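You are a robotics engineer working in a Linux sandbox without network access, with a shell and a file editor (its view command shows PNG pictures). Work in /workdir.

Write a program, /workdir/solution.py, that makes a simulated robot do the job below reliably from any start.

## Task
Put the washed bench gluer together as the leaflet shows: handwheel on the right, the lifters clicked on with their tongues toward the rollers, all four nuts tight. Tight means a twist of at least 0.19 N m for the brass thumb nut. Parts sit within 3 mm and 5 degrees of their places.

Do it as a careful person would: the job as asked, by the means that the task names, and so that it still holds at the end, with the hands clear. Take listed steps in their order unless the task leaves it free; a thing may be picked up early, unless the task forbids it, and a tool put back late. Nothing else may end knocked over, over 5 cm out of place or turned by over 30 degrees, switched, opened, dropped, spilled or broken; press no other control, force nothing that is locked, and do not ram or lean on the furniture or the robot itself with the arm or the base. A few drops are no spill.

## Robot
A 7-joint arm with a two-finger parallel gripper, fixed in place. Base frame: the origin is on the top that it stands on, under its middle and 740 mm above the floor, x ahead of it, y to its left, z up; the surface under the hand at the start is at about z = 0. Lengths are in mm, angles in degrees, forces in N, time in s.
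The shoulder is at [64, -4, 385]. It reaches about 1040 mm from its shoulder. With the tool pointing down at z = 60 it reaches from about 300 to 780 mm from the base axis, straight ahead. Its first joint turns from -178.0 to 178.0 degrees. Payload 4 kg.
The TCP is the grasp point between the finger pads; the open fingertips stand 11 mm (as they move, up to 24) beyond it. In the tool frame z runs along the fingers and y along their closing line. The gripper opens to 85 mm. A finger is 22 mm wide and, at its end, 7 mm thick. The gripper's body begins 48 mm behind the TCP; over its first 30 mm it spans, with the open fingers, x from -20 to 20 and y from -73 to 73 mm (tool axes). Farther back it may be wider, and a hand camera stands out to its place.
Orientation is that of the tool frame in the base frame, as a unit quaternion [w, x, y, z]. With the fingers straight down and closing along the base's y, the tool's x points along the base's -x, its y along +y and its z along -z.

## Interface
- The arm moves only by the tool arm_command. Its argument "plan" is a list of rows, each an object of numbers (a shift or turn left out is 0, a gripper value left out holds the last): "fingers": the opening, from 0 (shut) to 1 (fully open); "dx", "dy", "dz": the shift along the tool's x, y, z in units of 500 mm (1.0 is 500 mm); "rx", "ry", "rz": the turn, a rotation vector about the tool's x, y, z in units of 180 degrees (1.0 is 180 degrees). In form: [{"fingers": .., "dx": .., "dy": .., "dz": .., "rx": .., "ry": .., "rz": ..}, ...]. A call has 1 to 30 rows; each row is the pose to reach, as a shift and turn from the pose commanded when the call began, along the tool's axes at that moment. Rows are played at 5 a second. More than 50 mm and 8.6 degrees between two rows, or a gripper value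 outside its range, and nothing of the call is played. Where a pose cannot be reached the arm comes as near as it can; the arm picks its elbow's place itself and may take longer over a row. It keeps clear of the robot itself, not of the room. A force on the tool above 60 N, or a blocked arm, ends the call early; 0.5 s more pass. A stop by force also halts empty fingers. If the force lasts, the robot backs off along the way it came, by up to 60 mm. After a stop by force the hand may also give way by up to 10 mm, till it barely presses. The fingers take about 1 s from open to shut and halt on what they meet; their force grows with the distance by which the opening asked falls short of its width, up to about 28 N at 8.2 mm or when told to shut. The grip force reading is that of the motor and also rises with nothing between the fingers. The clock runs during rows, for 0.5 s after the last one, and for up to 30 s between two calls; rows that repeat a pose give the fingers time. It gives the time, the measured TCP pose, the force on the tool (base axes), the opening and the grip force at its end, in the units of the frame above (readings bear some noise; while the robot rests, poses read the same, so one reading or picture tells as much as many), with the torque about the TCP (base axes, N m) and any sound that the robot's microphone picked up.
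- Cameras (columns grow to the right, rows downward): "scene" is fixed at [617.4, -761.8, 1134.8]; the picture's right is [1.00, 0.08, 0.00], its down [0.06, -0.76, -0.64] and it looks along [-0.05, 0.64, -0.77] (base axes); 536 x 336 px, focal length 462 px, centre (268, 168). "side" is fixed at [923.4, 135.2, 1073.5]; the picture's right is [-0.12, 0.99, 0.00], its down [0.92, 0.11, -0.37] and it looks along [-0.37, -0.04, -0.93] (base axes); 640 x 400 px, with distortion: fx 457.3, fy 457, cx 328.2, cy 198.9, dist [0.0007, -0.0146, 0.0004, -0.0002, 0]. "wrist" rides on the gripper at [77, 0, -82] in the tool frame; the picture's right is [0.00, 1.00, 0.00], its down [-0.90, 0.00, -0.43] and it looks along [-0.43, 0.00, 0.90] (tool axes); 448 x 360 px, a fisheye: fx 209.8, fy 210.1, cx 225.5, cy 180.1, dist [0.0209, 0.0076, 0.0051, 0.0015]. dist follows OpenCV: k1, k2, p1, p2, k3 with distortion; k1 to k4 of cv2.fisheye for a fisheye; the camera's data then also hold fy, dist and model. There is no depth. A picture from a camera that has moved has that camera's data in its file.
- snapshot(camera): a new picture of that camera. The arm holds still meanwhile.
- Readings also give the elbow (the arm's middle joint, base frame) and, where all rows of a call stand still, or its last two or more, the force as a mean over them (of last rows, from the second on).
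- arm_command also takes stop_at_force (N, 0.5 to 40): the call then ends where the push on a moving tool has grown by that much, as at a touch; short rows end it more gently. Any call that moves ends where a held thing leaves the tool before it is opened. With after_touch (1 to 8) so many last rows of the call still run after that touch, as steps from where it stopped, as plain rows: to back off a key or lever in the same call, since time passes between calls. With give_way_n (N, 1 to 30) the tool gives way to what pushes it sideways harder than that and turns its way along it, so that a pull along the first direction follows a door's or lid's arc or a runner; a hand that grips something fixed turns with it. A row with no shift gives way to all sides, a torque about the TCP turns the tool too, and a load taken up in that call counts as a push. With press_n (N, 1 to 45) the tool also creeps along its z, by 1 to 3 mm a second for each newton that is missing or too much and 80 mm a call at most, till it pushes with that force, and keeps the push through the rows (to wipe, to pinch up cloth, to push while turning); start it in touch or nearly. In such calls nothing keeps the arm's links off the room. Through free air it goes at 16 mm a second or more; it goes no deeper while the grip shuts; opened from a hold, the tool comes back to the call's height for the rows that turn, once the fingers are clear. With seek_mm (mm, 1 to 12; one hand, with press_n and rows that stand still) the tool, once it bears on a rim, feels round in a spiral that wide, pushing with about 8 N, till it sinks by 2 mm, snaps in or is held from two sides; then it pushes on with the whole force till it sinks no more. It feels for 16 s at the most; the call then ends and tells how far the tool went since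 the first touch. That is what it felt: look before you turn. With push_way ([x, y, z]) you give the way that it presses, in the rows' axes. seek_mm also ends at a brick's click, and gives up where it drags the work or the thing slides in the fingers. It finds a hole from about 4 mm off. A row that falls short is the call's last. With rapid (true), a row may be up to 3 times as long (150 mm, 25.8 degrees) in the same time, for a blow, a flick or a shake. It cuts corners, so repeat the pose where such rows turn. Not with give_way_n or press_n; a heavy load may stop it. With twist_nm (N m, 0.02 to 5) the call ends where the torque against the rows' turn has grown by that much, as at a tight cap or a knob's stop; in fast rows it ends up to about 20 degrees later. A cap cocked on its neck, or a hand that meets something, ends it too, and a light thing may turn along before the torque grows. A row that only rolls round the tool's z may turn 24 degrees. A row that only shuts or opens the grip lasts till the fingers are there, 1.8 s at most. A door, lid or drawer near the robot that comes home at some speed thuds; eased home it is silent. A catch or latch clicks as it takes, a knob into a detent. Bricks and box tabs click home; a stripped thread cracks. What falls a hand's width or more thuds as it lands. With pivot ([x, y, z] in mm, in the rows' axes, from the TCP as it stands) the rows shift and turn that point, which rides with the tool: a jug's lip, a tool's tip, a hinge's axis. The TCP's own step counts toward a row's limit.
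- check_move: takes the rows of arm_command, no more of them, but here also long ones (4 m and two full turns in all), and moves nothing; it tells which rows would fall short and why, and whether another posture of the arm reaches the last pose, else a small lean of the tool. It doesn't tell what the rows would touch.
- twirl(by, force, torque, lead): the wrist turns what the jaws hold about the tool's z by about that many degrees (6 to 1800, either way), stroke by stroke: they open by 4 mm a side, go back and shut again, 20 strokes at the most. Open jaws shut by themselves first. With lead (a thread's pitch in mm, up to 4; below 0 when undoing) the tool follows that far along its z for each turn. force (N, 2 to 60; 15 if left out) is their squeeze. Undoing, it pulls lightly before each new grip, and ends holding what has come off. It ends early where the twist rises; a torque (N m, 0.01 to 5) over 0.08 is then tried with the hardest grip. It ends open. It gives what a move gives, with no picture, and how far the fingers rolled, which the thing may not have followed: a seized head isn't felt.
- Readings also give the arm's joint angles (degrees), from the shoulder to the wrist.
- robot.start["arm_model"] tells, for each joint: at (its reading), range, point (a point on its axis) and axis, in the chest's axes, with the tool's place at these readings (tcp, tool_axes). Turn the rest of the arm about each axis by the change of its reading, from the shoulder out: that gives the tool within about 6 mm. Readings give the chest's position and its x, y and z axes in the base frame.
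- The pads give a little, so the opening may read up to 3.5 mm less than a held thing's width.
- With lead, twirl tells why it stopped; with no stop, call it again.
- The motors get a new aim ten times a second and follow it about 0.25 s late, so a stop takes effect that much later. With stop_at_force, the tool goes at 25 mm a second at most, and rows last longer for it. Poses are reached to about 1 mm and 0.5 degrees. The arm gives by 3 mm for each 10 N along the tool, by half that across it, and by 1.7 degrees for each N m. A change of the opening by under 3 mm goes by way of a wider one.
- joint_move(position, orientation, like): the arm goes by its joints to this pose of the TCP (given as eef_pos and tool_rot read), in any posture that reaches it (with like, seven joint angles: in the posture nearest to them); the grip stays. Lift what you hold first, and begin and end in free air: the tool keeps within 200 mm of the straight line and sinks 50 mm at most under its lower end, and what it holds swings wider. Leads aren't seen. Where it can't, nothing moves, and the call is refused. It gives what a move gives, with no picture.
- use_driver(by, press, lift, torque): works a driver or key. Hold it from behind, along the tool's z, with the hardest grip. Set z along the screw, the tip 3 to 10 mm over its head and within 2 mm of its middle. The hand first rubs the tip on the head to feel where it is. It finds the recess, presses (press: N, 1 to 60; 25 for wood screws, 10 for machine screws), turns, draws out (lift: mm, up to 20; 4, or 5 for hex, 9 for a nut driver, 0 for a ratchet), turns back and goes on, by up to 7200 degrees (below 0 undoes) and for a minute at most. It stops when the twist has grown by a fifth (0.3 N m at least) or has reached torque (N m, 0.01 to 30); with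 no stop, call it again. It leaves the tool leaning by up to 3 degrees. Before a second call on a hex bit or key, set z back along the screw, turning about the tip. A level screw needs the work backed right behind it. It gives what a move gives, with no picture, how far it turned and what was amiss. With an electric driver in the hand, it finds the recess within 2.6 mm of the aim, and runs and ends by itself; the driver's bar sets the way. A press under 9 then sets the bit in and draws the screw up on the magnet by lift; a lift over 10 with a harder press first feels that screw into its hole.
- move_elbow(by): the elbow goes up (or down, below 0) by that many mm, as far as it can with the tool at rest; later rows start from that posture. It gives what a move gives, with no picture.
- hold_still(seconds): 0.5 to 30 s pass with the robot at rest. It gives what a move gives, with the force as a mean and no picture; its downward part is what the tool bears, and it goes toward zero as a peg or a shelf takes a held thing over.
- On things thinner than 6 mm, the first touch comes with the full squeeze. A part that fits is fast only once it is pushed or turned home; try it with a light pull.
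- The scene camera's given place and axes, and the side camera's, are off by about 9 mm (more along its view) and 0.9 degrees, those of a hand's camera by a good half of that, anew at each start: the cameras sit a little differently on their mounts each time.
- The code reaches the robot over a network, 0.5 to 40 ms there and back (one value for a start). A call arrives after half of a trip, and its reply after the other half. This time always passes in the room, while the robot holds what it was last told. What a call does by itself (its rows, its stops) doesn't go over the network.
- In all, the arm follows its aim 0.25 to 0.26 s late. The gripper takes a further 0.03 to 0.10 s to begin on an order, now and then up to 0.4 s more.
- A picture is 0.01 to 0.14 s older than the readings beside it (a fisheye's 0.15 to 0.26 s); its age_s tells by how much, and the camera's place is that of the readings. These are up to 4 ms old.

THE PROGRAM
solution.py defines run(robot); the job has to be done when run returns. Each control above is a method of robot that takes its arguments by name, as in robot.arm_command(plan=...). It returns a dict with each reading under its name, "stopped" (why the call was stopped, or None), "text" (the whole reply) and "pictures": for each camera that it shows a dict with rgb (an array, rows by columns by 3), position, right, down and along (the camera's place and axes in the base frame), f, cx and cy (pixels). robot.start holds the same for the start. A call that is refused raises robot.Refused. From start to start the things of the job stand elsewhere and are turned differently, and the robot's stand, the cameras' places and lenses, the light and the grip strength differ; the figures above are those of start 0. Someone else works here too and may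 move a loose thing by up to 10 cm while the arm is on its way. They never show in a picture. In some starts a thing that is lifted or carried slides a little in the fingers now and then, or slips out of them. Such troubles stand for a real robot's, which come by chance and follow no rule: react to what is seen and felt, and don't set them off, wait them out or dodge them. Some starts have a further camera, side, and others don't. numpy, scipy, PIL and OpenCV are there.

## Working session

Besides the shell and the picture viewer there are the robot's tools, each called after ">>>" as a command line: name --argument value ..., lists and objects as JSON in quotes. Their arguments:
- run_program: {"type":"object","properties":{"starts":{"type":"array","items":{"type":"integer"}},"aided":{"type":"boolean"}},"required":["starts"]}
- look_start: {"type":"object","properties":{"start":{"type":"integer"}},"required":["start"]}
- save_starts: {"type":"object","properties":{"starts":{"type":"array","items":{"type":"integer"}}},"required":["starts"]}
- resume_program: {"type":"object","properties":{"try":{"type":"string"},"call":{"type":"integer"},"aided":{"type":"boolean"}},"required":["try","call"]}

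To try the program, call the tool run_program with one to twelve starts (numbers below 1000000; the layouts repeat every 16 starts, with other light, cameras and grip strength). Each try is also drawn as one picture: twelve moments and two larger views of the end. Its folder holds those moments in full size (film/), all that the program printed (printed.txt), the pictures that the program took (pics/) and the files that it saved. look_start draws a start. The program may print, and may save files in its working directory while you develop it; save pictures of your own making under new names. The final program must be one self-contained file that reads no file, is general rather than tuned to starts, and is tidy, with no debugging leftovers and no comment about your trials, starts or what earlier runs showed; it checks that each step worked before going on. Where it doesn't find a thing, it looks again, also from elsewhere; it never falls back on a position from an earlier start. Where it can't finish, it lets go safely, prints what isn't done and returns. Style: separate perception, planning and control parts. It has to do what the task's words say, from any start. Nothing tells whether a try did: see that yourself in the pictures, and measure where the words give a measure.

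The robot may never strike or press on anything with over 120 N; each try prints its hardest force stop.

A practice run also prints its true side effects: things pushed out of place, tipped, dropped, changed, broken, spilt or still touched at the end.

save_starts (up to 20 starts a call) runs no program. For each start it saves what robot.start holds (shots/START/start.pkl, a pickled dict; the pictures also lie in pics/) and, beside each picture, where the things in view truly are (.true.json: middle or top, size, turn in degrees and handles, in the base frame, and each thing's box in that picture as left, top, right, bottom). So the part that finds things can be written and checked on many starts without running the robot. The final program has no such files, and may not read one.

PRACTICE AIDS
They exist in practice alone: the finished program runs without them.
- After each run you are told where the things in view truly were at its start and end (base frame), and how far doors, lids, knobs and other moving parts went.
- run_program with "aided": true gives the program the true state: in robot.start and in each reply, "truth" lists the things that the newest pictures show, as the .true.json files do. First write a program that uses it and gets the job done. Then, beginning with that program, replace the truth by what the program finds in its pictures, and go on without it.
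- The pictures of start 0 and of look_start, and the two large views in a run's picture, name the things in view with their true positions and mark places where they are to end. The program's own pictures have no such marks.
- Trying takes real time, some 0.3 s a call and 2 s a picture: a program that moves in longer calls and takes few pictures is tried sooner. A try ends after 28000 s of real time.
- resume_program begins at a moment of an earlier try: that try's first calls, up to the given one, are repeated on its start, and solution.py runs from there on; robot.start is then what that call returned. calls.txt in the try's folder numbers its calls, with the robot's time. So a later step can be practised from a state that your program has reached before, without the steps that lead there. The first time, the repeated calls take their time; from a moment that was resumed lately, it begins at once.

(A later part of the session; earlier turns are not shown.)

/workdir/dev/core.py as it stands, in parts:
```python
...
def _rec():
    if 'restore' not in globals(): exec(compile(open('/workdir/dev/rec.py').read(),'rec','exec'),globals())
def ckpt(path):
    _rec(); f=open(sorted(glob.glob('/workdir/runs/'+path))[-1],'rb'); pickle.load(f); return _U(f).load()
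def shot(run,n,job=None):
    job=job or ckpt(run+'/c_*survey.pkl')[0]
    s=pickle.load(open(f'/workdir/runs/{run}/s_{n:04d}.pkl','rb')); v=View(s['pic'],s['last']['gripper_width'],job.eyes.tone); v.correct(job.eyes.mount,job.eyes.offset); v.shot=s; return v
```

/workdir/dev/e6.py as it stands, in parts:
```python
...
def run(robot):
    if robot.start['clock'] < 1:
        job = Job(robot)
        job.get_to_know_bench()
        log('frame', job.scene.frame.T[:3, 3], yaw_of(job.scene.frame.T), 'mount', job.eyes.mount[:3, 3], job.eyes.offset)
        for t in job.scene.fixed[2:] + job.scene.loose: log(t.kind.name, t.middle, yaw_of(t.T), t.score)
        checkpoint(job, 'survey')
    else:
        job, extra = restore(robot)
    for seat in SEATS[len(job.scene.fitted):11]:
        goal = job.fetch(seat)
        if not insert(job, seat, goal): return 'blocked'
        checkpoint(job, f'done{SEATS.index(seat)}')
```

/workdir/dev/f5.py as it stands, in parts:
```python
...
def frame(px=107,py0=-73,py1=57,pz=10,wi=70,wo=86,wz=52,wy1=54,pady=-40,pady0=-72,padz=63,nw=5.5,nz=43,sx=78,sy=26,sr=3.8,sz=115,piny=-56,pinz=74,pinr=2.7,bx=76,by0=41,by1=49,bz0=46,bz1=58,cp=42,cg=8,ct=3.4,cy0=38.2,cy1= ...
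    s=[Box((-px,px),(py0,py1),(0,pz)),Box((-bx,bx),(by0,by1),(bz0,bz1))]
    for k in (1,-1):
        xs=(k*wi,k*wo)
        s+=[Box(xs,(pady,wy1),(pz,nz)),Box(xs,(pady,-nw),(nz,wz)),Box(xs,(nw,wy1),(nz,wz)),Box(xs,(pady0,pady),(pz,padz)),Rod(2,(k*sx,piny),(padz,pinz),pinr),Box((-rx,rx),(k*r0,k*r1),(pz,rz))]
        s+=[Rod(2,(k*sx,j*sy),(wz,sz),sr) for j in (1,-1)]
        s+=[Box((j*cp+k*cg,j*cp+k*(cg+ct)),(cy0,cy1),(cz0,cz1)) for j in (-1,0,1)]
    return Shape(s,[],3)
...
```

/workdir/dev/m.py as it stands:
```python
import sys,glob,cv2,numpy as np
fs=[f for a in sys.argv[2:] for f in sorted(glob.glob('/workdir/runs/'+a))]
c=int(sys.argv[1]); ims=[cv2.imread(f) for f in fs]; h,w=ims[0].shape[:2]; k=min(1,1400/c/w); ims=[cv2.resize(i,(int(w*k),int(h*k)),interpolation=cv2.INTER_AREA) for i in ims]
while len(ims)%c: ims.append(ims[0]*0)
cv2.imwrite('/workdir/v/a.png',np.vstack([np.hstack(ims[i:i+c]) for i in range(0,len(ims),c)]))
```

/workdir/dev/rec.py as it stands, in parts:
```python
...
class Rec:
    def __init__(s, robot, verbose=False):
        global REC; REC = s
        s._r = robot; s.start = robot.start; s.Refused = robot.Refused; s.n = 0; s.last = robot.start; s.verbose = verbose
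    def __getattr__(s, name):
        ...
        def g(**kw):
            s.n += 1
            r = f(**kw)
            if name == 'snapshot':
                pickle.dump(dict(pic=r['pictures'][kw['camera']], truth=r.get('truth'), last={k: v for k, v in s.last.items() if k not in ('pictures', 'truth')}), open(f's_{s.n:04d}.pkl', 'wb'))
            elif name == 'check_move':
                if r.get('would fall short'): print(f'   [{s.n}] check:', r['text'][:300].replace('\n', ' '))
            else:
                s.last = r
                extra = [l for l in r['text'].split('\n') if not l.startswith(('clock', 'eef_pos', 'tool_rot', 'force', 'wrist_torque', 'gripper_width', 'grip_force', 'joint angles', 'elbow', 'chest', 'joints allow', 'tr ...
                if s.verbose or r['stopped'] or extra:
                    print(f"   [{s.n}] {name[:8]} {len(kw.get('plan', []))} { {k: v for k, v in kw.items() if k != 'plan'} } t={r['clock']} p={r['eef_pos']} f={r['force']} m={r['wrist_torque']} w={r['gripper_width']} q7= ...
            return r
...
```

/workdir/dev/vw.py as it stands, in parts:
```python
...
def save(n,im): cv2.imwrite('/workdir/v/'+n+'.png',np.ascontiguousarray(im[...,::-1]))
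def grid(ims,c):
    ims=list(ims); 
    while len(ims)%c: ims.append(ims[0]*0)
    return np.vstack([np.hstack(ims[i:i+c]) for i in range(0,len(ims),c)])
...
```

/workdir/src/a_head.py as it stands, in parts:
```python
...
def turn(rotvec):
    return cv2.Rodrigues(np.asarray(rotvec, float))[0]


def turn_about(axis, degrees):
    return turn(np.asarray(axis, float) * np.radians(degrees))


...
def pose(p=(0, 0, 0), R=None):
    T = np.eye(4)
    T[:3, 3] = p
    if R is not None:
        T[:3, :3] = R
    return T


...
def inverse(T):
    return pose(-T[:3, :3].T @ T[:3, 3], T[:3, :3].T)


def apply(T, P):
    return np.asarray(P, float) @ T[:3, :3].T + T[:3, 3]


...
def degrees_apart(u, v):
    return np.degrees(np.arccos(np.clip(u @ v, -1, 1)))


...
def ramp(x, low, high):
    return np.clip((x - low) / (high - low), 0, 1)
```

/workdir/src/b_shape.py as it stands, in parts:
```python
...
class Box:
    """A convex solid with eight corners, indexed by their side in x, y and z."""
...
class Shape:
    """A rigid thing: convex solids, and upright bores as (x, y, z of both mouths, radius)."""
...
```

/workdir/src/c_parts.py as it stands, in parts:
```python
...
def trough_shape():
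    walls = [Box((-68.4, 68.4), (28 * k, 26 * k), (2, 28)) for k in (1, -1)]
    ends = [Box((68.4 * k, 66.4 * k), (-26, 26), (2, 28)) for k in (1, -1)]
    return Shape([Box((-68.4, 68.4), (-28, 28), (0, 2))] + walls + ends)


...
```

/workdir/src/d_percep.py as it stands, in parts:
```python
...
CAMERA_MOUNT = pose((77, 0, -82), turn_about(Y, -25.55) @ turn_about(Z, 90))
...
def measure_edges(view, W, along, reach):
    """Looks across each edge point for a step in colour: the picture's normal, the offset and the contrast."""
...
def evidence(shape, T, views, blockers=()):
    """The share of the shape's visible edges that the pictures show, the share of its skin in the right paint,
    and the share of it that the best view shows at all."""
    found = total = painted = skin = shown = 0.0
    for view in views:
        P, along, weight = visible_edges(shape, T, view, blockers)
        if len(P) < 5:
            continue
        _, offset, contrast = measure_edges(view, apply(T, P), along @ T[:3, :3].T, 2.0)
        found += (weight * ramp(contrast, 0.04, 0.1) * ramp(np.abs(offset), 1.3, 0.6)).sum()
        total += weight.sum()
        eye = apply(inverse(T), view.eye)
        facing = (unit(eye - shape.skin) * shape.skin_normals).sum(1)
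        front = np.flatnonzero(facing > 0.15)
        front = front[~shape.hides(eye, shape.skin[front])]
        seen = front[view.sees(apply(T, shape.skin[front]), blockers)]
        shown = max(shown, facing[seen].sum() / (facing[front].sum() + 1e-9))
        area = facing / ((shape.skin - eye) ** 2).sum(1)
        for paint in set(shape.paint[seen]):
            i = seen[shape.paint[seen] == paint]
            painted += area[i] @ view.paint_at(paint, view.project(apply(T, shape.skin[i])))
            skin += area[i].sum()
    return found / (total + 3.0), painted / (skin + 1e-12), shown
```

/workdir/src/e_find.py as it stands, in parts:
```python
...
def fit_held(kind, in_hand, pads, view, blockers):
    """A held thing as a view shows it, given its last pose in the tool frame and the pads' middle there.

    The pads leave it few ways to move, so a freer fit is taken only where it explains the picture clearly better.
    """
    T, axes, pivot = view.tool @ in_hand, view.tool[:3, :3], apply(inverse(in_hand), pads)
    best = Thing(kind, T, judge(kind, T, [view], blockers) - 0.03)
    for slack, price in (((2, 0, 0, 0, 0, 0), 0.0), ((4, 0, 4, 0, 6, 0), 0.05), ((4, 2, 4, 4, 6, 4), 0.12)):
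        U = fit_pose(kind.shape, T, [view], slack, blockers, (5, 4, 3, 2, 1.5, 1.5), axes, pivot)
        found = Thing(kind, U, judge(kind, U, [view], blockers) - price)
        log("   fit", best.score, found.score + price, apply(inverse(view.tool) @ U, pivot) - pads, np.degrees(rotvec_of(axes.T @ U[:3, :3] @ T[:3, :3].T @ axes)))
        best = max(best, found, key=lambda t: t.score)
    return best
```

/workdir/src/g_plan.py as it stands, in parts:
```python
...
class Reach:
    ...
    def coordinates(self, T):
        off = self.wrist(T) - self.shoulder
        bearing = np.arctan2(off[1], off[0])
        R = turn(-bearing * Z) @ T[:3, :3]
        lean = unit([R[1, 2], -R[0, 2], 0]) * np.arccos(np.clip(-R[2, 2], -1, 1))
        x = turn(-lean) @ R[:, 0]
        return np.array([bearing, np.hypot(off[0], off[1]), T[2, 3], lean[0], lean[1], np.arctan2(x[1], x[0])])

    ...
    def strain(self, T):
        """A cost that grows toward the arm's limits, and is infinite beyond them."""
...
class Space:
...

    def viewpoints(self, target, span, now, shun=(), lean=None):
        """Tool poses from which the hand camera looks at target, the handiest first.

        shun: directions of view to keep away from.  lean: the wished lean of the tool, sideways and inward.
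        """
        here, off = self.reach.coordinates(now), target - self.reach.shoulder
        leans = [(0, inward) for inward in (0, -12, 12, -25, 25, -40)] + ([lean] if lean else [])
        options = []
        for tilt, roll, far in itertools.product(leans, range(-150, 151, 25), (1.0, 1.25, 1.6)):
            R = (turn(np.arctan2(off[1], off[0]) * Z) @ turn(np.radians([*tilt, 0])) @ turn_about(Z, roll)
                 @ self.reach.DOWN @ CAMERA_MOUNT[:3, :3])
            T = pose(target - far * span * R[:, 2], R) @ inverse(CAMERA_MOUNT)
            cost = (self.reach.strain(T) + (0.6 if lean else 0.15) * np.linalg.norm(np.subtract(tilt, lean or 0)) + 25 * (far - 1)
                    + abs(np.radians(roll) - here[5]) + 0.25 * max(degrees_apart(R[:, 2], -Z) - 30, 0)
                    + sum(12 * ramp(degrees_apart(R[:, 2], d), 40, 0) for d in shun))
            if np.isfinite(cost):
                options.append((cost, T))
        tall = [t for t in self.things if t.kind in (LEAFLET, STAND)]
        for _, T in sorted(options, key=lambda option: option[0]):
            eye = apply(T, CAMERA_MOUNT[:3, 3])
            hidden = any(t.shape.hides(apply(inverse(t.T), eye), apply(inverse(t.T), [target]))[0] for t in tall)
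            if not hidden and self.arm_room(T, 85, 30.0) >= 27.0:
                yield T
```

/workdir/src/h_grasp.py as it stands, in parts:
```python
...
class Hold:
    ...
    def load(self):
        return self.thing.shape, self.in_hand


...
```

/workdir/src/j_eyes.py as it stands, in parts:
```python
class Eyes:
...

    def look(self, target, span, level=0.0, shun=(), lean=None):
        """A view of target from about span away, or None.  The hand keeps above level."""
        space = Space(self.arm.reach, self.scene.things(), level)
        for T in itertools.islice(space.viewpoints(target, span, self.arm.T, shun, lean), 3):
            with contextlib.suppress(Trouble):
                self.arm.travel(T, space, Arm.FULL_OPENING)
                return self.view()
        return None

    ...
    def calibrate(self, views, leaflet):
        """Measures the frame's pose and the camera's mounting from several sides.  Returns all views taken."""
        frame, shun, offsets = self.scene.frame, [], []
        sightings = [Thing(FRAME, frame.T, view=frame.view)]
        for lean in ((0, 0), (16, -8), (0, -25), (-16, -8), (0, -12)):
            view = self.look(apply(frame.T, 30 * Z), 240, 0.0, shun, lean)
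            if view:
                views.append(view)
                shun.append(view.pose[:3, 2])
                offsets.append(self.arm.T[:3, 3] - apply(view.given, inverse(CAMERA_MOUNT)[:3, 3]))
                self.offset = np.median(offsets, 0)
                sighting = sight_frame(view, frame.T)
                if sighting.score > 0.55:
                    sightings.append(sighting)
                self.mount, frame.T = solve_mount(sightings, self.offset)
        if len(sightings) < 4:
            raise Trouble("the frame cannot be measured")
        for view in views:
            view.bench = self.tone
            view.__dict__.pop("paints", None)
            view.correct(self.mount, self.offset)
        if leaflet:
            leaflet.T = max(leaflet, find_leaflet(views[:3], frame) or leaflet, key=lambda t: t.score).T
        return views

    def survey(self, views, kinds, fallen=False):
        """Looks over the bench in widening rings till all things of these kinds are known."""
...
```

```bash
cd /workdir && cat $(ls -d runs/* | tail -1)/log.txt | cut -c1-250
```

```text
[98] RESTORED (np.float64(904.3784337659255), '/workdir/runs/013_start0/c_0098_survey.pkl')
   [99] check: would fall short: row 25, 26, 27, 28, 29, 30 (row 25: joint 6, 7 at its end (1 is at the shoulder); short by 19.0 mm and 5.0 degrees; another posture of the arm reaches the last pose)
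   [100] arm_comm 10 {} t=127.4 p=[332.9, 486.5, 370.9] f=[0.0, 0.3, -0.4] m=[-0.05, -0.02, 0.02] w=85.2 q7=38 out of reach, approached as far as the arm can: row 9 (row 9: joint 5, 6 at its end (1 is at the shoulder); short by 8.0 mm and 0.0 degrees
   [101] joint_mo 0 {'position': [386.2853999523599, -194.87637890136614, 389.99999999999994], 'orientation': [0.0, 0.8075541891956532, 0.589793380356673, 0.0], 'like': [-30.835129460218074, 11.135010281922272, 0.0, 97.04778064301132, 0.0, 71.8172090
   [103] arm_comm 11 {} t=141.9 p=[328.5, -158.2, 104.8] f=[-0.6, -0.5, 0.6] m=[0.02, -0.01, 0.0] w=85.2 q7=102 hardest press of base, trunk or arm so far: 56 N | stops so far: 3
   [104] hold_sti 0 {'seconds': 0.6} t=143.0 p=[328.8, -158.4, 105.1] f=[-0.1, 0.3, 0.0] m=[0.0, -0.01, 0.01] w=85.2 q7=102 hardest press of base, trunk or arm so far: 56 N | stops so far: 3
[105] hover glue trough [ 304.62 -152.08   14.11] moved 1.07 0.29 score 0.86
   [106] arm_comm 2 {} t=144.4 p=[329.7, -160.9, 93.6] f=[0.1, -0.1, 0.5] m=[-0.01, 0.03, -0.01] w=31.8 q7=102 hardest press of base, trunk or arm so far: 56 N | stops so far: 3
   [107] arm_comm 10 {'stop_at_force': 6.0} t=147.0 p=[330.9, -160.7, 44.7] f=[0.1, 0.2, -0.5] m=[-0.01, 0.01, 0.02] w=18.5 q7=101 hardest press of base, trunk or arm so far: 56 N | stops so far: 3
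   [108] arm_comm 4 {'stop_at_force': 4.0} t=148.3 p=[331.4, -160.0, 33.8] f=[0.2, 0.2, 0.2] m=[0.01, 0.01, -0.02] w=18.5 q7=101 hardest press of base, trunk or arm so far: 56 N | stops so far: 3
   [109] arm_comm 2 {} t=149.2 p=[330.2, -160.0, 33.9] f=[-0.6, 0.3, 0.0] m=[-0.04, 0.01, 0.02] w=18.5 q7=102 hardest press of base, trunk or arm so far: 56 N | stops so far: 3
   [110] arm_comm 2 {} t=150.2 p=[329.5, -162.0, 34.9] f=[-0.4, 0.5, -0.5] m=[0.01, 0.0, 0.01] w=18.5 q7=101 hardest press of base, trunk or arm so far: 56 N | stops so far: 3
   [111] arm_comm 2 {} t=151.1 p=[330.1, -160.7, 33.4] f=[-0.8, 0.2, 0.9] m=[0.0, 0.0, 0.02] w=18.5 q7=101 hardest press of base, trunk or arm so far: 56 N | stops so far: 3
   [112] arm_comm 2 {} t=152.1 p=[331.1, -160.6, 34.4] f=[0.1, -0.4, -0.4] m=[-0.01, 0.0, -0.01] w=18.5 q7=101 hardest press of base, trunk or arm so far: 56 N | stops so far: 3
   [113] arm_comm 3 {} t=153.6 p=[331.2, -160.1, 34.5] f=[1.0, 2.4, 1.5] m=[-0.57, 0.2, 0.04] w=2.7 q7=101 hardest press of base, trunk or arm so far: 56 N | stops so far: 3
[113] grip 2.7 2.0 off [ 0.23 -0.84  0.43] force [1.  2.4 1.5]
   [114] arm_comm 6 {} t=155.4 p=[332.0, -159.7, 79.8] f=[-0.2, 1.2, -2.0] m=[-0.03, -0.09, -0.02] w=2.7 q7=100 hardest press of base, trunk or arm so far: 56 N | stops so far: 3
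   [115] hold_sti 0 {'seconds': 0.6} t=156.5 p=[332.3, -160.1, 79.9] f=[0.0, 0.0, -1.8] m=[-0.03, -0.05, -0.02] w=2.7 q7=100 hardest press of base, trunk or arm so far: 56 N | stops so far: 3
[116]    fit 0.4 0.46 [-1.44  0.    0.  ] [-0. -0.  0.]
[116]    fit 0.46 0.66 [-0.45 -0.    0.76] [ 0.   -1.57 -0.  ]
[116]    fit 0.61 0.7 [-0.28 -0.17  1.11] [ 0.11 -1.89 -0.23]
[116] held 0.61 shift [-0.5  -0.    0.77] turn [ 0.   -1.57 -0.  ] w 2.7 force [ 0.   0.  -1.8]
   [118] arm_comm 15 {} t=160.4 p=[457.6, -31.1, 200.8] f=[-0.2, -0.5, -2.5] m=[-0.01, -0.05, -0.04] w=2.7 q7=65 hardest press of base, trunk or arm so far: 56 N | stops so far: 3
   [119] arm_comm 15 {} t=163.9 p=[508.0, 174.8, 112.1] f=[-0.6, 0.2, -1.6] m=[-0.08, -0.02, -0.02] w=2.7 q7=31 hardest press of base, trunk or arm so far: 56 N | stops so far: 3
   [120] hold_sti 0 {'seconds': 0.6} t=165.1 p=[508.1, 174.8, 112.5] f=[-0.1, -0.1, -2.1] m=[-0.03, -0.07, 0.0] w=2.7 q7=31 hardest press of base, trunk or arm so far: 56 N | stops so far: 3
[121]    fit 0.42 0.47 [0.2 0.  0. ] [-0. -0.  0.]
[121]    fit 0.47 0.49 [-0.34  0.    1.45] [-0.    1.69  0.  ]
[121]    fit 0.47 0.69 [-0.37 -0.37 -0.39] [-2.66  1.52  0.18]
[121] held 0.57 shift [-0.2  -0.22  0.86] turn [-2.66  1.52  0.18] w 2.7 force [-0.1 -0.1 -2.1]
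[121] frame refit [-0.29 -0.07 -0.  ] -0.01 [0.84 1.   0.33]
   [122] arm_comm 5 {'stop_at_force': 5.0} t=166.9 p=[513.5, 175.0, 91.1] f=[0.6, 0.2, -2.1] m=[-0.02, 0.0, 0.0] w=2.7 q7=33 hardest press of base, trunk or arm so far: 56 N | stops so far: 3
   [123] arm_comm 2 {} t=167.8 p=[511.2, 175.8, 90.4] f=[-0.3, 0.4, -2.4] m=[-0.05, -0.06, -0.02] w=2.7 q7=33 hardest press of base, trunk or arm so far: 56 N | stops so far: 3
   [124] arm_comm 2 {} t=168.8 p=[512.5, 174.4, 90.7] f=[0.5, 0.0, -0.9] m=[-0.07, -0.03, -0.03] w=2.7 q7=33 hardest press of base, trunk or arm so far: 56 N | stops so far: 3
   [125] arm_comm 2 {} t=169.7 p=[512.8, 174.2, 91.1] f=[0.4, 0.4, -3.0] m=[-0.07, -0.03, -0.03] w=2.7 q7=33 hardest press of base, trunk or arm so far: 56 N | stops so far: 3
   [126] arm_comm 2 {} t=170.7 p=[511.6, 175.3, 90.5] f=[-0.3, 0.0, -2.1] m=[-0.04, -0.04, 0.04] w=2.7 q7=33 hardest press of base, trunk or arm so far: 56 N | stops so far: 3
   [127] hold_sti 0 {'seconds': 0.5} t=171.7 p=[511.7, 175.4, 90.8] f=[-0.4, -0.3, -2.4] m=[-0.06, -0.01, 0.04] w=2.7 q7=33 hardest press of base, trunk or arm so far: 56 N | stops so far: 3
[127] CHECKPOINT over0
   [128] arm_comm 13 {'stop_at_force': 5.0} t=174.9 p=[511.5, 175.3, 66.1] f=[0.9, -0.3, -1.2] m=[-0.02, -0.04, -0.02] w=2.7 q7=33 hardest press of base, trunk or arm so far: 56 N | stops so far: 3
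   [129] arm_comm 13 {'stop_at_force': 5.0} t=178.3 p=[511.9, 174.3, 44.5] f=[-1.3, 1.2, -1.7] m=[0.02, 0.0, -0.06] w=2.7 q7=33 hardest press of base, trunk or arm so far: 56 N | stops so far: 3 | stopped in row 13: the force on the tool changed by a
[129] down False -0.42 [-1.3  1.2 -1.7] [-0.3  -0.23 -0.42]
   [130] arm_comm 3 {} t=180.0 p=[512.6, 174.0, 44.9] f=[-1.0, 1.3, 0.0] m=[-0.04, 0.04, 0.01] w=6.2 q7=34 hardest press of base, trunk or arm so far: 56 N | stops so far: 3
   [131] arm_comm 7 {'stop_at_force': 8.0} t=181.9 p=[512.6, 174.7, 74.0] f=[0.5, -0.4, 0.0] m=[-0.01, 0.02, 0.01] w=6.3 q7=33 hardest press of base, trunk or arm so far: 56 N | stops so far: 3
   [132] arm_comm 7 {} t=183.9 p=[512.1, 174.9, 102.6] f=[-0.1, -0.9, 0.1] m=[0.0, 0.01, -0.03] w=6.3 q7=32 hardest press of base, trunk or arm so far: 56 N | stops so far: 3
   [133] arm_comm 3 {} t=186.0 p=[512.1, 175.0, 102.7] f=[0.4, 0.4, 0.8] m=[0.01, -0.02, 0.02] w=85.1 q7=32 hardest press of base, trunk or arm so far: 56 N | stops so far: 3
   [134] hold_sti 0 {'seconds': 0.6} t=187.2 p=[512.1, 175.0, 102.7] f=[-0.8, 0.2, -0.1] m=[0.02, -0.02, -0.03] w=85.1 q7=32 hardest press of base, trunk or arm so far: 56 N | stops so far: 3
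[135] verify [-0.82  0.23 -2.84] 1.99 0.83
   [136] hold_sti 0 {'seconds': 0.5} t=188.3 p=[512.1, 175.0, 102.7] f=[1.1, 0.1, 0.5] m=[-0.02, -0.04, 0.02] w=85.1 q7=32 hardest press of base, trunk or arm so far: 56 N | stops so far: 3
[136] CHECKPOINT done0
   [138] arm_comm 11 {} t=191.6 p=[316.7, 22.5, 110.8] f=[-0.5, 0.0, -0.6] m=[-0.01, -0.02, -0.01] w=85.1 q7=67 hardest press of base, trunk or arm so far: 56 N | stops so far: 3
   [139] hold_sti 0 {'seconds': 0.6} t=192.8 p=[317.0, 22.6, 111.1] f=[0.4, 0.3, 0.1] m=[0.06, 0.01, 0.01] w=85.1 q7=67 hardest press of base, trunk or arm so far: 56 N | stops so far: 3
[140] hover glue roller [297.91  31.68  24.79] moved 0.3 0.18 score 0.85
   [141] arm_comm 3 {} t=194.4 p=[316.3, 23.9, 96.6] f=[-0.9, -0.3, 0.1] m=[0.03, 0.02, 0.02] w=56.4 q7=67 hardest press of base, trunk or arm so far: 56 N | stops so far: 3
   [142] arm_comm 10 {'stop_at_force': 6.0} t=196.9 p=[305.4, 29.0, 50.9] f=[0.5, 0.1, -0.3] m=[0.0, 0.02, -0.02] w=56.4 q7=68 hardest press of base, trunk or arm so far: 56 N | stops so far: 3
   [143] arm_comm 4 {'stop_at_force': 4.0} t=198.3 p=[303.0, 31.6, 40.4] f=[-0.2, 0.0, 0.1] m=[-0.01, 0.01, 0.0] w=56.4 q7=68 hardest press of base, trunk or arm so far: 56 N | stops so far: 3
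   [144] arm_comm 2 {} t=199.2 p=[301.9, 31.7, 40.5] f=[0.3, -0.1, 0.3] m=[0.04, 0.0, -0.02] w=56.4 q7=67 hardest press of base, trunk or arm so far: 56 N | stops so far: 3
   [145] arm_comm 2 {} t=200.2 p=[302.1, 31.6, 39.3] f=[0.6, 0.7, -0.1] m=[0.01, 0.0, -0.03] w=56.4 q7=67 hardest press of base, trunk or arm so far: 56 N | stops so far: 3
   [146] arm_comm 3 {} t=201.7 p=[302.2, 31.5, 39.3] f=[-0.4, -1.6, 0.7] m=[-0.22, 0.16, -0.02] w=39.4 q7=67 hardest press of base, trunk or arm so far: 56 N | stops so far: 3
[146] grip 39.4 40.0 off [-0.03  0.21 -0.68] force [-0.4 -1.6  0.7]
   [147] arm_comm 6 {} t=203.4 p=[302.2, 32.4, 85.0] f=[0.6, -0.4, -3.1] m=[-0.05, 0.01, -0.01] w=39.4 q7=66 hardest press of base, trunk or arm so far: 56 N | stops so far: 3
   [148] hold_sti 0 {'seconds': 0.6} t=204.6 p=[302.3, 32.3, 84.6] f=[-0.1, -0.3, -5.2] m=[0.0, 0.0, -0.01] w=39.4 q7=66 hardest press of base, trunk or arm so far: 56 N | stops so far: 3
[149]    fit 0.71 0.73 [ 0.07  0.   -0.  ] [0. 0. 0.]
[149]    fit 0.73 0.74 [0.16 0.   0.11] [0.  0.7 0. ]
[149]    fit 0.73 0.77 [0.13 0.06 0.36] [-0.05  0.77  0.06]
[149] held 0.73 shift [ 0.07 -0.    0.  ] turn [0. 0. 0.] w 39.4 force [-0.1 -0.3 -5.2]
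   [151] arm_comm 21 {} t=209.7 p=[492.7, 194.0, 97.2] f=[-0.2, 0.0, -3.9] m=[-0.01, 0.01, -0.04] w=39.4 q7=21 hardest press of base, trunk or arm so far: 56 N | stops so far: 3
   [152] hold_sti 0 {'seconds': 0.6} t=210.8 p=[492.7, 193.9, 97.7] f=[0.3, 0.3, -4.2] m=[0.0, 0.01, 0.0] w=39.4 q7=21 hardest press of base, trunk or arm so far: 56 N | stops so far: 3
[153]    fit 0.67 0.7 [-0.02 -0.    0.  ] [-0.  0.  0.]
[153]    fit 0.7 0.71 [ 0.03 -0.    0.34] [-0.    0.49 -0.  ]
[153]    fit 0.7 0.72 [ 0.03 -0.15  0.39] [-0.03  0.45  0.17]
[153] held 0.7 shift [-0.02 -0.    0.  ] turn [-0.  0.  0.] w 39.4 force [ 0.3  0.3 -4.2]
[153] frame refit [-0.29  0.07 -0.  ] -0.04 [0.81 1.   0.32]
   [154] arm_comm 5 {'stop_at_force': 5.0} t=212.6 p=[494.8, 195.4, 75.0] f=[0.8, 0.0, -4.6] m=[-0.02, 0.0, 0.0] w=39.4 q7=21 hardest press of base, trunk or arm so far: 56 N | stops so far: 3
   [155] arm_comm 2 {} t=213.5 p=[493.1, 196.2, 76.3] f=[-0.2, 1.0, -4.0] m=[-0.05, 0.02, -0.02] w=39.4 q7=21 hardest press of base, trunk or arm so far: 56 N | stops so far: 3
   [156] arm_comm 2 {} t=214.4 p=[492.0, 195.2, 75.8] f=[-0.1, -0.3, -3.8] m=[-0.01, 0.04, 0.07] w=39.4 q7=20 hardest press of base, trunk or arm so far: 56 N | stops so far: 3
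   [157] arm_comm 2 {} t=215.4 p=[492.1, 195.5, 76.1] f=[0.9, 0.0, -4.7] m=[0.01, 0.02, 0.02] w=39.4 q7=21 hardest press of base, trunk or arm so far: 56 N | stops so far: 3
   [158] arm_comm 2 {} t=216.3 p=[493.3, 195.5, 76.1] f=[0.3, 1.2, -5.1] m=[-0.01, 0.0, 0.02] w=39.4 q7=21 hardest press of base, trunk or arm so far: 56 N | stops so far: 3
   [159] hold_sti 0 {'seconds': 0.5} t=217.4 p=[493.9, 195.6, 76.4] f=[-0.7, 0.1, -3.8] m=[-0.02, 0.01, 0.03] w=39.4 q7=21 hardest press of base, trunk or arm so far: 56 N | stops so far: 3
[159] CHECKPOINT over1
   [160] arm_comm 9 {'stop_at_force': 5.0} t=220.0 p=[492.8, 196.3, 62.9] f=[-0.7, -0.3, -3.0] m=[0.11, -0.09, 0.02] w=39.4 q7=21 hardest press of base, trunk or arm so far: 56 N | stops so far: 3 | stopped in row 9: the force on the tool changed by 
[160] down False -0.07 [-0.7 -0.3 -3. ] [ 0.36  0.54 -0.07]
   [161] arm_comm 3 {} t=221.4 p=[492.9, 196.5, 62.9] f=[0.1, 0.0, 0.5] m=[0.01, 0.03, 0.0] w=45.2 q7=20 hardest press of base, trunk or arm so far: 56 N | stops so far: 3
   [162] arm_comm 7 {'stop_at_force': 8.0} t=223.3 p=[493.0, 196.5, 93.6] f=[-0.7, 0.4, -0.7] m=[0.04, 0.0, -0.01] w=45.2 q7=20 hardest press of base, trunk or arm so far: 56 N | stops so far: 3
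   [163] arm_comm 7 {} t=225.2 p=[493.9, 196.2, 122.2] f=[-0.9, -0.3, 0.3] m=[0.0, -0.01, 0.0] w=45.2 q7=20 hardest press of base, trunk or arm so far: 56 N | stops so far: 3
   [164] arm_comm 3 {} t=227.0 p=[493.9, 196.2, 122.2] f=[0.2, 0.2, -0.1] m=[-0.01, 0.02, -0.05] w=85.3 q7=20 hardest press of base, trunk or arm so far: 56 N | stops so far: 3
   [165] hold_sti 0 {'seconds': 0.6} t=228.1 p=[493.9, 196.2, 122.2] f=[0.7, -0.4, -0.3] m=[-0.01, -0.01, -0.06] w=85.3 q7=20 hardest press of base, trunk or arm so far: 56 N | stops so far: 3
[166] verify [ 0.05  0.37 -0.13] 0.84 0.87
   [167] hold_sti 0 {'seconds': 0.5} t=229.3 p=[493.9, 196.2, 122.2] f=[0.4, -0.4, -0.1] m=[0.0, 0.0, 0.01] w=85.3 q7=20 hardest press of base, trunk or arm so far: 56 N | stops so far: 3
[167] CHECKPOINT done1
   [169] arm_comm 10 {} t=232.3 p=[532.8, 86.5, 111.7] f=[0.2, 0.1, -0.8] m=[0.01, 0.0, 0.01] w=85.3 q7=34 hardest press of base, trunk or arm so far: 56 N | stops so far: 3
   [170] hold_sti 0 {'seconds': 0.6} t=233.4 p=[532.8, 86.6, 112.0] f=[0.9, -0.7, 0.1] m=[-0.01, -0.01, -0.01] w=85.3 q7=34 hardest press of base, trunk or arm so far: 56 N | stops so far: 3
[171] hover sheet lifter [541.67  95.13  12.03] moved 0.48 0.02 score 0.88
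   [172] arm_comm 2 {} t=234.9 p=[534.2, 86.9, 102.6] f=[0.0, -0.6, -0.3] m=[-0.02, 0.02, -0.01] w=30.6 q7=34 hardest press of base, trunk or arm so far: 56 N | stops so far: 3
   [173] arm_comm 10 {'stop_at_force': 6.0} t=237.4 p=[536.5, 89.5, 53.8] f=[0.6, -0.3, 0.0] m=[-0.01, -0.02, 0.03] w=30.6 q7=33 hardest press of base, trunk or arm so far: 56 N | stops so far: 3
   [174] arm_comm 4 {'stop_at_force': 4.0} t=238.8 p=[533.2, 86.2, 42.7] f=[0.1, 0.4, -1.2] m=[0.01, 0.02, -0.04] w=30.6 q7=34 hardest press of base, trunk or arm so far: 56 N | stops so far: 3
   [175] arm_comm 2 {} t=239.7 p=[535.4, 87.6, 43.2] f=[-0.8, 0.2, 0.0] m=[-0.01, -0.01, -0.03] w=30.6 q7=34 hardest press of base, trunk or arm so far: 56 N | stops so far: 3
   [176] arm_comm 2 {} t=240.7 p=[534.5, 87.7, 43.4] f=[0.9, 0.4, 0.2] m=[0.02, 0.06, 0.05] w=30.6 q7=34 hardest press of base, trunk or arm so far: 56 N | stops so far: 3
   [177] arm_comm 2 {} t=241.6 p=[534.5, 87.9, 42.9] f=[0.4, -0.3, 0.7] m=[-0.01, 0.01, -0.01] w=30.6 q7=33 hardest press of base, trunk or arm so far: 56 N | stops so far: 3
   [178] arm_comm 2 {} t=242.6 p=[534.2, 88.1, 42.7] f=[0.0, 0.3, 0.6] m=[0.01, -0.01, 0.03] w=30.6 q7=34 hardest press of base, trunk or arm so far: 56 N | stops so far: 3
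   [179] arm_comm 3 {} t=244.1 p=[534.2, 88.1, 42.7] f=[-0.1, 0.8, -0.4] m=[0.01, -0.03, 0.0] w=13.8 q7=34 hardest press of base, trunk or arm so far: 56 N | stops so far: 3
[179] grip 13.8 14.0 off [-0.26  0.44  0.19] force [-0.1  0.8 -0.4]
   [180] arm_comm 6 {} t=245.8 p=[532.7, 87.0, 86.0] f=[0.0, -0.6, -0.2] m=[-0.05, -0.01, -0.01] w=13.8 q7=34 hardest press of base, trunk or arm so far: 56 N | stops so far: 3
   [181] hold_sti 0 {'seconds': 0.6} t=247.0 p=[532.9, 87.1, 85.8] f=[-0.4, 0.6, 0.1] m=[0.01, -0.02, 0.0] w=13.8 q7=34 hardest press of base, trunk or arm so far: 56 N | stops so far: 3
[182]    fit 0.71 0.78 [-0.39 -0.    0.  ] [ 0.  0. -0.]
[182]    fit 0.78 0.81 [-1.75 -0.    1.89] [ 0.    0.39 -0.  ]
[182]    fit 0.78 0.82 [-1.78  0.12  1.92] [ 0.84  0.43 -0.04]
[182] held 0.78 shift [-0.39 -0.   -0.  ] turn [ 0.  0. -0.] w 13.8 force [-0.4  0.6  0.1]
   [184] arm_comm 20 {} t=251.7 p=[462.3, 227.4, 132.2] f=[-0.2, -0.7, -0.2] m=[-0.01, -0.03, -0.02] w=13.8 q7=-53 hardest press of base, trunk or arm so far: 56 N | stops so far: 3
   [185] hold_sti 0 {'seconds': 0.6} t=252.9 p=[462.3, 227.7, 132.6] f=[-0.4, -0.3, -0.4] m=[0.03, -0.06, 0.0] w=13.8 q7=-53 hardest press of base, trunk or arm so far: 56 N | stops so far: 3
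[186]    fit 0.69 0.76 [-0.13 -0.    0.  ] [ 0. -0. -0.]
[186]    fit 0.76 0.74 [-0.61 -0.    0.76] [ 0.    0.09 -0.  ]
[186]    fit 0.76 0.75 [-0.07  0.22  0.12] [ 1.48  0.89 -0.43]
[186] held 0.76 shift [-0.13 -0.    0.  ] turn [ 0. -0. -0.] w 13.8 force [-0.4 -0.3 -0.4]
[186] frame refit [-0.19  0.32 -0.  ] 0.02 [0.86 0.99 0.66]
   [187] arm_comm 5 {'stop_at_force': 5.0} t=254.7 p=[460.1, 224.7, 107.9] f=[0.4, 0.5, 0.0] m=[-0.03, -0.01, 0.0] w=13.8 q7=-52 hardest press of base, trunk or arm so far: 56 N | stops so far: 3
   [188] arm_comm 2 {} t=255.6 p=[459.0, 224.6, 108.2] f=[-0.7, 0.5, 0.2] m=[-0.01, 0.01, 0.02] w=13.8 q7=-52 hardest press of base, trunk or arm so far: 56 N | stops so far: 3
   [189] arm_comm 2 {} t=256.6 p=[461.3, 225.9, 108.1] f=[0.5, 0.1, 0.5] m=[-0.01, 0.01, 0.0] w=13.8 q7=-52 hardest press of base, trunk or arm so far: 56 N | stops so far: 3
   [190] arm_comm 2 {} t=257.5 p=[459.9, 226.0, 109.8] f=[1.0, 0.5, 0.3] m=[0.02, 0.03, 0.01] w=13.8 q7=-52 hardest press of base, trunk or arm so far: 56 N | stops so far: 3
   [191] arm_comm 2 {} t=258.4 p=[460.2, 225.5, 108.5] f=[-0.3, -0.9, -0.1] m=[-0.01, 0.02, 0.02] w=13.8 q7=-52 hardest press of base, trunk or arm so far: 56 N | stops so far: 3
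   [192] hold_sti 0 {'seconds': 0.5} t=259.5 p=[460.2, 225.5, 108.6] f=[-0.1, 0.1, 0.4] m=[0.01, 0.0, -0.03] w=13.8 q7=-52 hardest press of base, trunk or arm so far: 56 N | stops so far: 3
[192] CHECKPOINT over2
   [193] arm_comm 11 {'stop_at_force': 5.0} t=261.4 p=[460.7, 224.8, 100.4] f=[0.2, -0.2, 0.8] m=[-0.02, 0.01, 0.05] w=13.8 q7=-52 hardest press of base, trunk or arm so far: 56 N | stops so far: 3 | stopped in row 7: the force on the tool changed by
[193] down False 10.22 [ 0.2 -0.2  0.8] [-0.34 -0.82 10.23]
```

```bash
cd /workdir && head -3 runs/013_start0/calls.txt | cut -c1-200; head -4 runs/014_start0/calls.txt | cut -c1-200; paste <(sed -n 66,100p runs/013_start0/calls.txt) <(sed -n 66,100p runs/014_start0/calls.txt) | cut -c1-100; cat runs/014_start0/printed.txt | head; ls runs/014_start0/film; python dev/m.py 4 '014_start0/film/*'
```

```text
1 0.7 s check_move
2 2.8 s arm_command
3 4.0 s hold_still
1 0.7 s check_move
2 2.8 s arm_command
3 4.0 s hold_still
4 4.0 s snapshot
66 95.0 s snapshot	66 84.4 s snapshot
67 95.1 s check_move	67 84.5 s check_move
68 97.4 s arm_command	68 87.2 s arm_command
69 98.5 s hold_still	69 88.3 s hold_still
70 98.5 s snapshot	70 88.3 s snapshot
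71 98.8 s check_move	71 88.6 s check_move
72 103.0 s arm_command	72 92.9 s arm_command
73 107.1 s arm_command	73 93.7 s arm_command
74 108.2 s hold_still	74 94.8 s hold_still
75 108.3 s snapshot	75 94.9 s snapshot
76 108.4 s check_move	76 95.0 s check_move
77 111.5 s arm_command	77 96.6 s arm_command
78 112.6 s hold_still	78 97.7 s hold_still
79 112.7 s snapshot	79 97.8 s snapshot
80 114.9 s check_move	80 100.0 s check_move
81 118.2 s arm_command	81 103.3 s arm_command
82 119.4 s hold_still	82 104.5 s hold_still
83 119.4 s snapshot	83 104.5 s snapshot
84 119.5 s check_move	84 104.6 s check_move
85 123.3 s arm_command	85 108.4 s arm_command
86 124.8 s move_elbow	86 109.2 s move_elbow
87 125.9 s hold_still	87 110.4 s hold_still
88 125.9 s snapshot	88 110.4 s snapshot
89 126.2 s check_move	89 110.7 s check_move
90 131.3 s arm_command	90 112.4 s arm_command
91 132.5 s hold_still	91 113.6 s hold_still
92 132.5 s snapshot	92 113.6 s snapshot
93 132.6 s check_move	93 113.7 s check_move
94 138.0 s arm_command	94 118.0 s arm_command
95 139.1 s hold_still	95 119.2 s hold_still
96 139.2 s snapshot	96 119.2 s snapshot
97 143.7 s hold_still	97 123.8 s hold_still
98 144.1 s check_move	98 124.1 s check_move
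99 149.4 s arm_command	99 124.8 s check_move
100 152.6 s move_elbow	100 127.4 s arm_command
blocked real 77 calls 193
00_0s.png
01_21s.png
02_34s.png
03_64s.png
04_83s.png
05_100s.png
06_118s.png
07_147s.png
08_175s.png
09_210s.png
10_233s.png
11_261s.png
```

View /workdir/v/a.png

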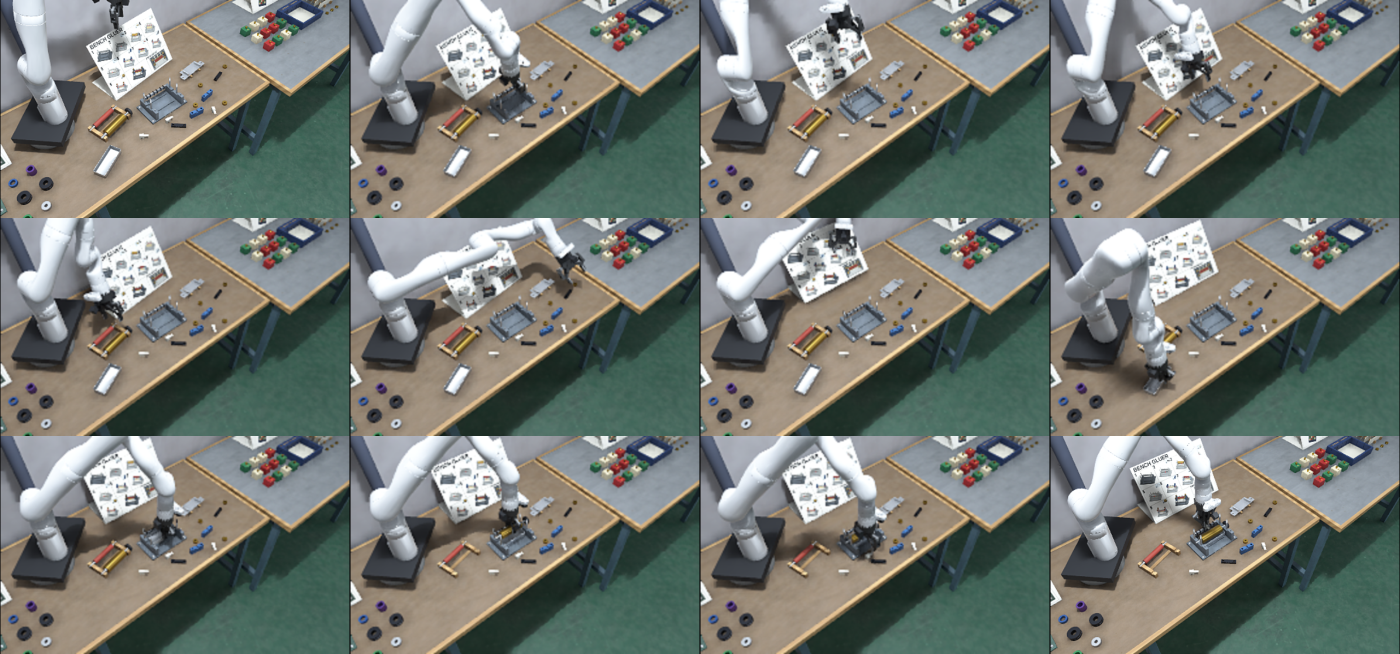

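```bash
cd /workdir && paste <(sed -n 22,34p runs/013_start0/calls.txt) <(sed -n 22,34p runs/014_start0/calls.txt) | cut -c1-200; grep -n "" runs/013_start0/log.txt | sed -n 6,8p | cut -c1-80; python - <<'EOF'
import pickle
for n in (20,24,31,35):
    l=pickle.load(open(f'/workdir/runs/013_start0/s_{n:04d}.pkl','rb'))['last']; print(n,l['eef_pos'],l['joint angles'],l['elbow'])
EOF
```

```text
22 30.1 s arm_command	22 30.1 s arm_command
23 31.2 s hold_still	23 31.2 s hold_still
24 31.2 s snapshot	24 31.2 s snapshot
25 34.1 s arm_command	25 34.1 s arm_command
26 39.4 s joint_move	26 34.2 s joint_move
27 39.5 s check_move	27 34.2 s check_move
28 42.0 s arm_command	28 36.8 s arm_command
29 43.2 s hold_still	29 37.9 s hold_still
30 43.2 s snapshot	30 38.0 s snapshot
31 44.1 s check_move	31 38.8 s check_move
32 46.2 s arm_command	32 41.0 s arm_command
33 47.4 s hold_still	33 42.1 s hold_still
34 47.4 s snapshot	34 42.1 s snapshot
6:   [23] hold_sti 0 {'seconds': 0.6} t=31.2 p=[453.8, 194.5, 162.5] f=[-0.3, 0.
7:   [30] hold_sti 0 {'seconds': 0.6} t=43.2 p=[493.7, 181.7, 166.7] f=[-0.4, -0
8:   [34] hold_sti 0 {'seconds': 0.6} t=47.4 p=[352.4, 85.2, 161.9] f=[0.5, -1.1
20 [451.3, 119.6, 205.5] [26.1, 22.1, 16.4, 135.6, -98.6, 11.5, 33.1] [206.7, 67.8, 773.9]
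24 [453.8, 194.5, 162.5] [80.5, 54.9, 68.7, 114.4, -53.3, 43.0, -86.6] [126.7, 338.7, 620.3]
31 [493.7, 181.7, 166.7] [22.8, 34.0, 0.5, 113.1, -1.8, 21.0, -21.5] [279.9, 88.2, 733.0]
35 [352.4, 85.2, 161.9] [16.6, 26.0, 1.2, 131.8, -2.3, 22.0, -19.4] [238.5, 47.3, 764.1]
```

```bash
cd /workdir/dev && cat > t9.py <<'EOF'
from core import *
job,_=ckpt('013_start0/c_*survey.pkl')
a,b=[shot('014_start0',n,job) for n in (116,121)]
f=lambda v:cv2.resize(np.clip((v.rgb[60:300,100:280]/255)**.7*255,0,255).astype(np.uint8),None,fx=3,fy=3,interpolation=cv2.INTER_CUBIC)
A,B=f(a),f(b)
for im in (A,B):
    im[::60,:]=(255,255,0); im[:,::60]=(255,255,0)
save('a',grid([A,B],2))
EOF
python t9.py
```

```text
(no output)
```

View /workdir/v/a.png

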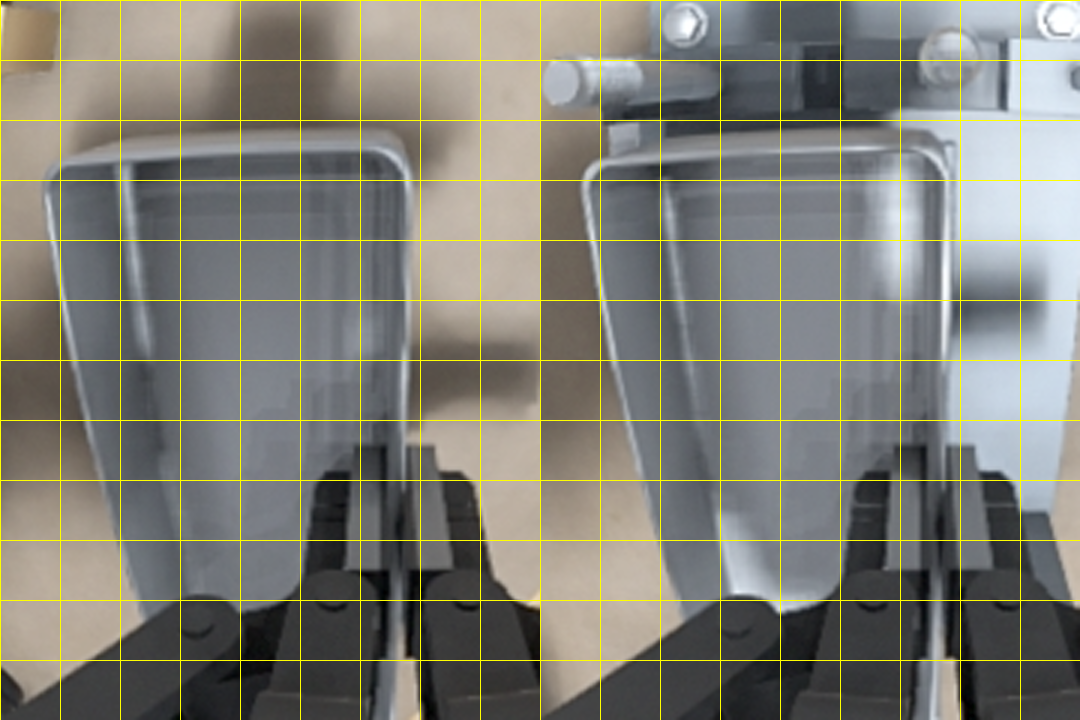

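```bash
cd /workdir && python - <<'EOF'
p='src/c_parts.py'; s=open(p).read()
s=s.replace('''    return Shape([Box((-68.4, 68.4), (-28, 28), (0, 2))] + walls + ends)
''','''    shape = Shape([Box((-68.4, 68.4), (-28, 28), (0, 2))] + walls + ends)
    straight = (np.abs(shape.points[:, :2]) < (62, 22)).any(1)
    shape.points, shape.tangents = shape.points[straight], shape.tangents[straight]
    return shape
''')
open(p,'w').write(s)
p='src/e_find.py'; s=open(p).read()
s=s.replace("(((2, 0, 0, 0, 0, 0), 0.0), ((4, 0, 4, 0, 6, 0), 0.05), ((4, 2, 4, 4, 6, 4), 0.12))","(((2, 0, 0, 0, 0, 0), 0.0), ((4, 0, 4, 0, 6, 0), 0.08))")
open(p,'w').write(s)
p='src/d_percep.py'; s=open(p).read()
s=s.replace('''        _, offset, contrast = measure_edges(view, apply(T, P), along @ T[:3, :3].T, 2.0)
        found += (weight * ramp(contrast, 0.04, 0.1) * ramp(np.abs(offset), 1.3, 0.6)).sum()
''','''        play = np.clip(0.8 * view.focus[0] / np.linalg.norm(view.eye - apply(T, P.mean(0))), 1.0, 1.6)
        _, offset, contrast = measure_edges(view, apply(T, P), along @ T[:3, :3].T, 2.0 * play)
        found += (weight * ramp(contrast, 0.04, 0.1) * ramp(np.abs(offset) / play, 1.3, 0.6)).sum()
''')
open(p,'w').write(s)
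p='src/g_plan.py'; s=open(p).read()
i=s.index('    def viewpoints('); j=s.index('        tall = [t for')
s=s[:i]+'''    def viewpoints(self, target, span, now, wish=None):
        """Tool poses from which the hand camera looks at target, the handiest first.

        wish: the tool's lean toward the robot and its roll; without one, upright and rolled as it is now.
        """
        off, firm = target - self.reach.shoulder, 3 if wish else 1
        wish = wish or (0, np.degrees(self.reach.coordinates(now)[5]))
        options = []
        for lean, roll, far in itertools.product((0, -12, 12, -25, 25, -40), range(-150, 151, 25), (1.0, 1.25, 1.6)):
            R = (turn(np.arctan2(off[1], off[0]) * Z) @ turn_about(Y, lean) @ turn_about(Z, roll)
                 @ self.reach.DOWN @ CAMERA_MOUNT[:3, :3])
            T = pose(target - far * span * R[:, 2], R) @ inverse(CAMERA_MOUNT)
            cost = (self.reach.strain(T) + firm * (0.15 * abs(lean - wish[0]) + abs(np.radians(roll - wish[1])))
                    + 25 * (far - 1) + 0.25 * max(degrees_apart(R[:, 2], -Z) - 30, 0))
            if np.isfinite(cost):
                options.append((cost, T))
'''+s[j:]
open(p,'w').write(s)
p='src/j_eyes.py'; s=open(p).read()
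s=s.replace("level=0.0, shun=(), lean=None):","level=0.0, wish=None):").replace("self.arm.T, shun, lean), 3)","self.arm.T, wish), 3)")
s=s.replace("frame, shun, offsets = self.scene.frame, [], []","frame, offsets = self.scene.frame, []")
s=s.replace('''        for lean in ((0, 0), (16, -8), (0, -25), (-16, -8), (0, -12)):
            view = self.look(apply(frame.T, 30 * Z), 240, 0.0, shun, lean)''','''        side = 1 if self.arm.reach.coordinates(self.arm.T)[5] > 0 else -1
        for lean, roll in ((0, 125), (0, 50), (-25, 50), (-25, -50), (0, -50), (0, -125)):
            view = self.look(apply(frame.T, 30 * Z), 240, 0.0, (lean, side * roll))''')
s=s.replace("                shun.append(view.pose[:3, 2])\n","")
open(p,'w').write(s)
p='dev/rec.py'; s=open(p).read()
s=s.replace('''            s.n += 1
            r = f(**kw)
''','''            try: r = f(**kw)
            except s.Refused as e: print('   REFUSED', name, str(e)[:300]); raise
            s.n += 1
''')
s=s.replace('''                if s.verbose or r['stopped'] or extra:''','''                hard = [l for l in extra if l.startswith(('hardest', 'stops so'))]
                if hard == getattr(s, '_hard', None): extra = [l for l in extra if l not in hard]
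                s._hard = hard
                if s.verbose or r['stopped'] or extra:''')
s=s.replace("s.verbose = verbose","s.verbose = verbose; s._hard = []")
s=s.replace('''' | '.join(extra)[:300])''','''' | '.join(extra).replace('the force on the tool changed by as much as was asked; the commanded pose now lies on the row\\'s line, as far al', 'TOUCH')[:300])''')
open(p,'w').write(s)
EOF
sed -i 's/fitted):11\]/fitted):3]/' dev/e6.py; ./build.sh dev/rec.py dev/e6.py
```

```text
1673 solution.py
```

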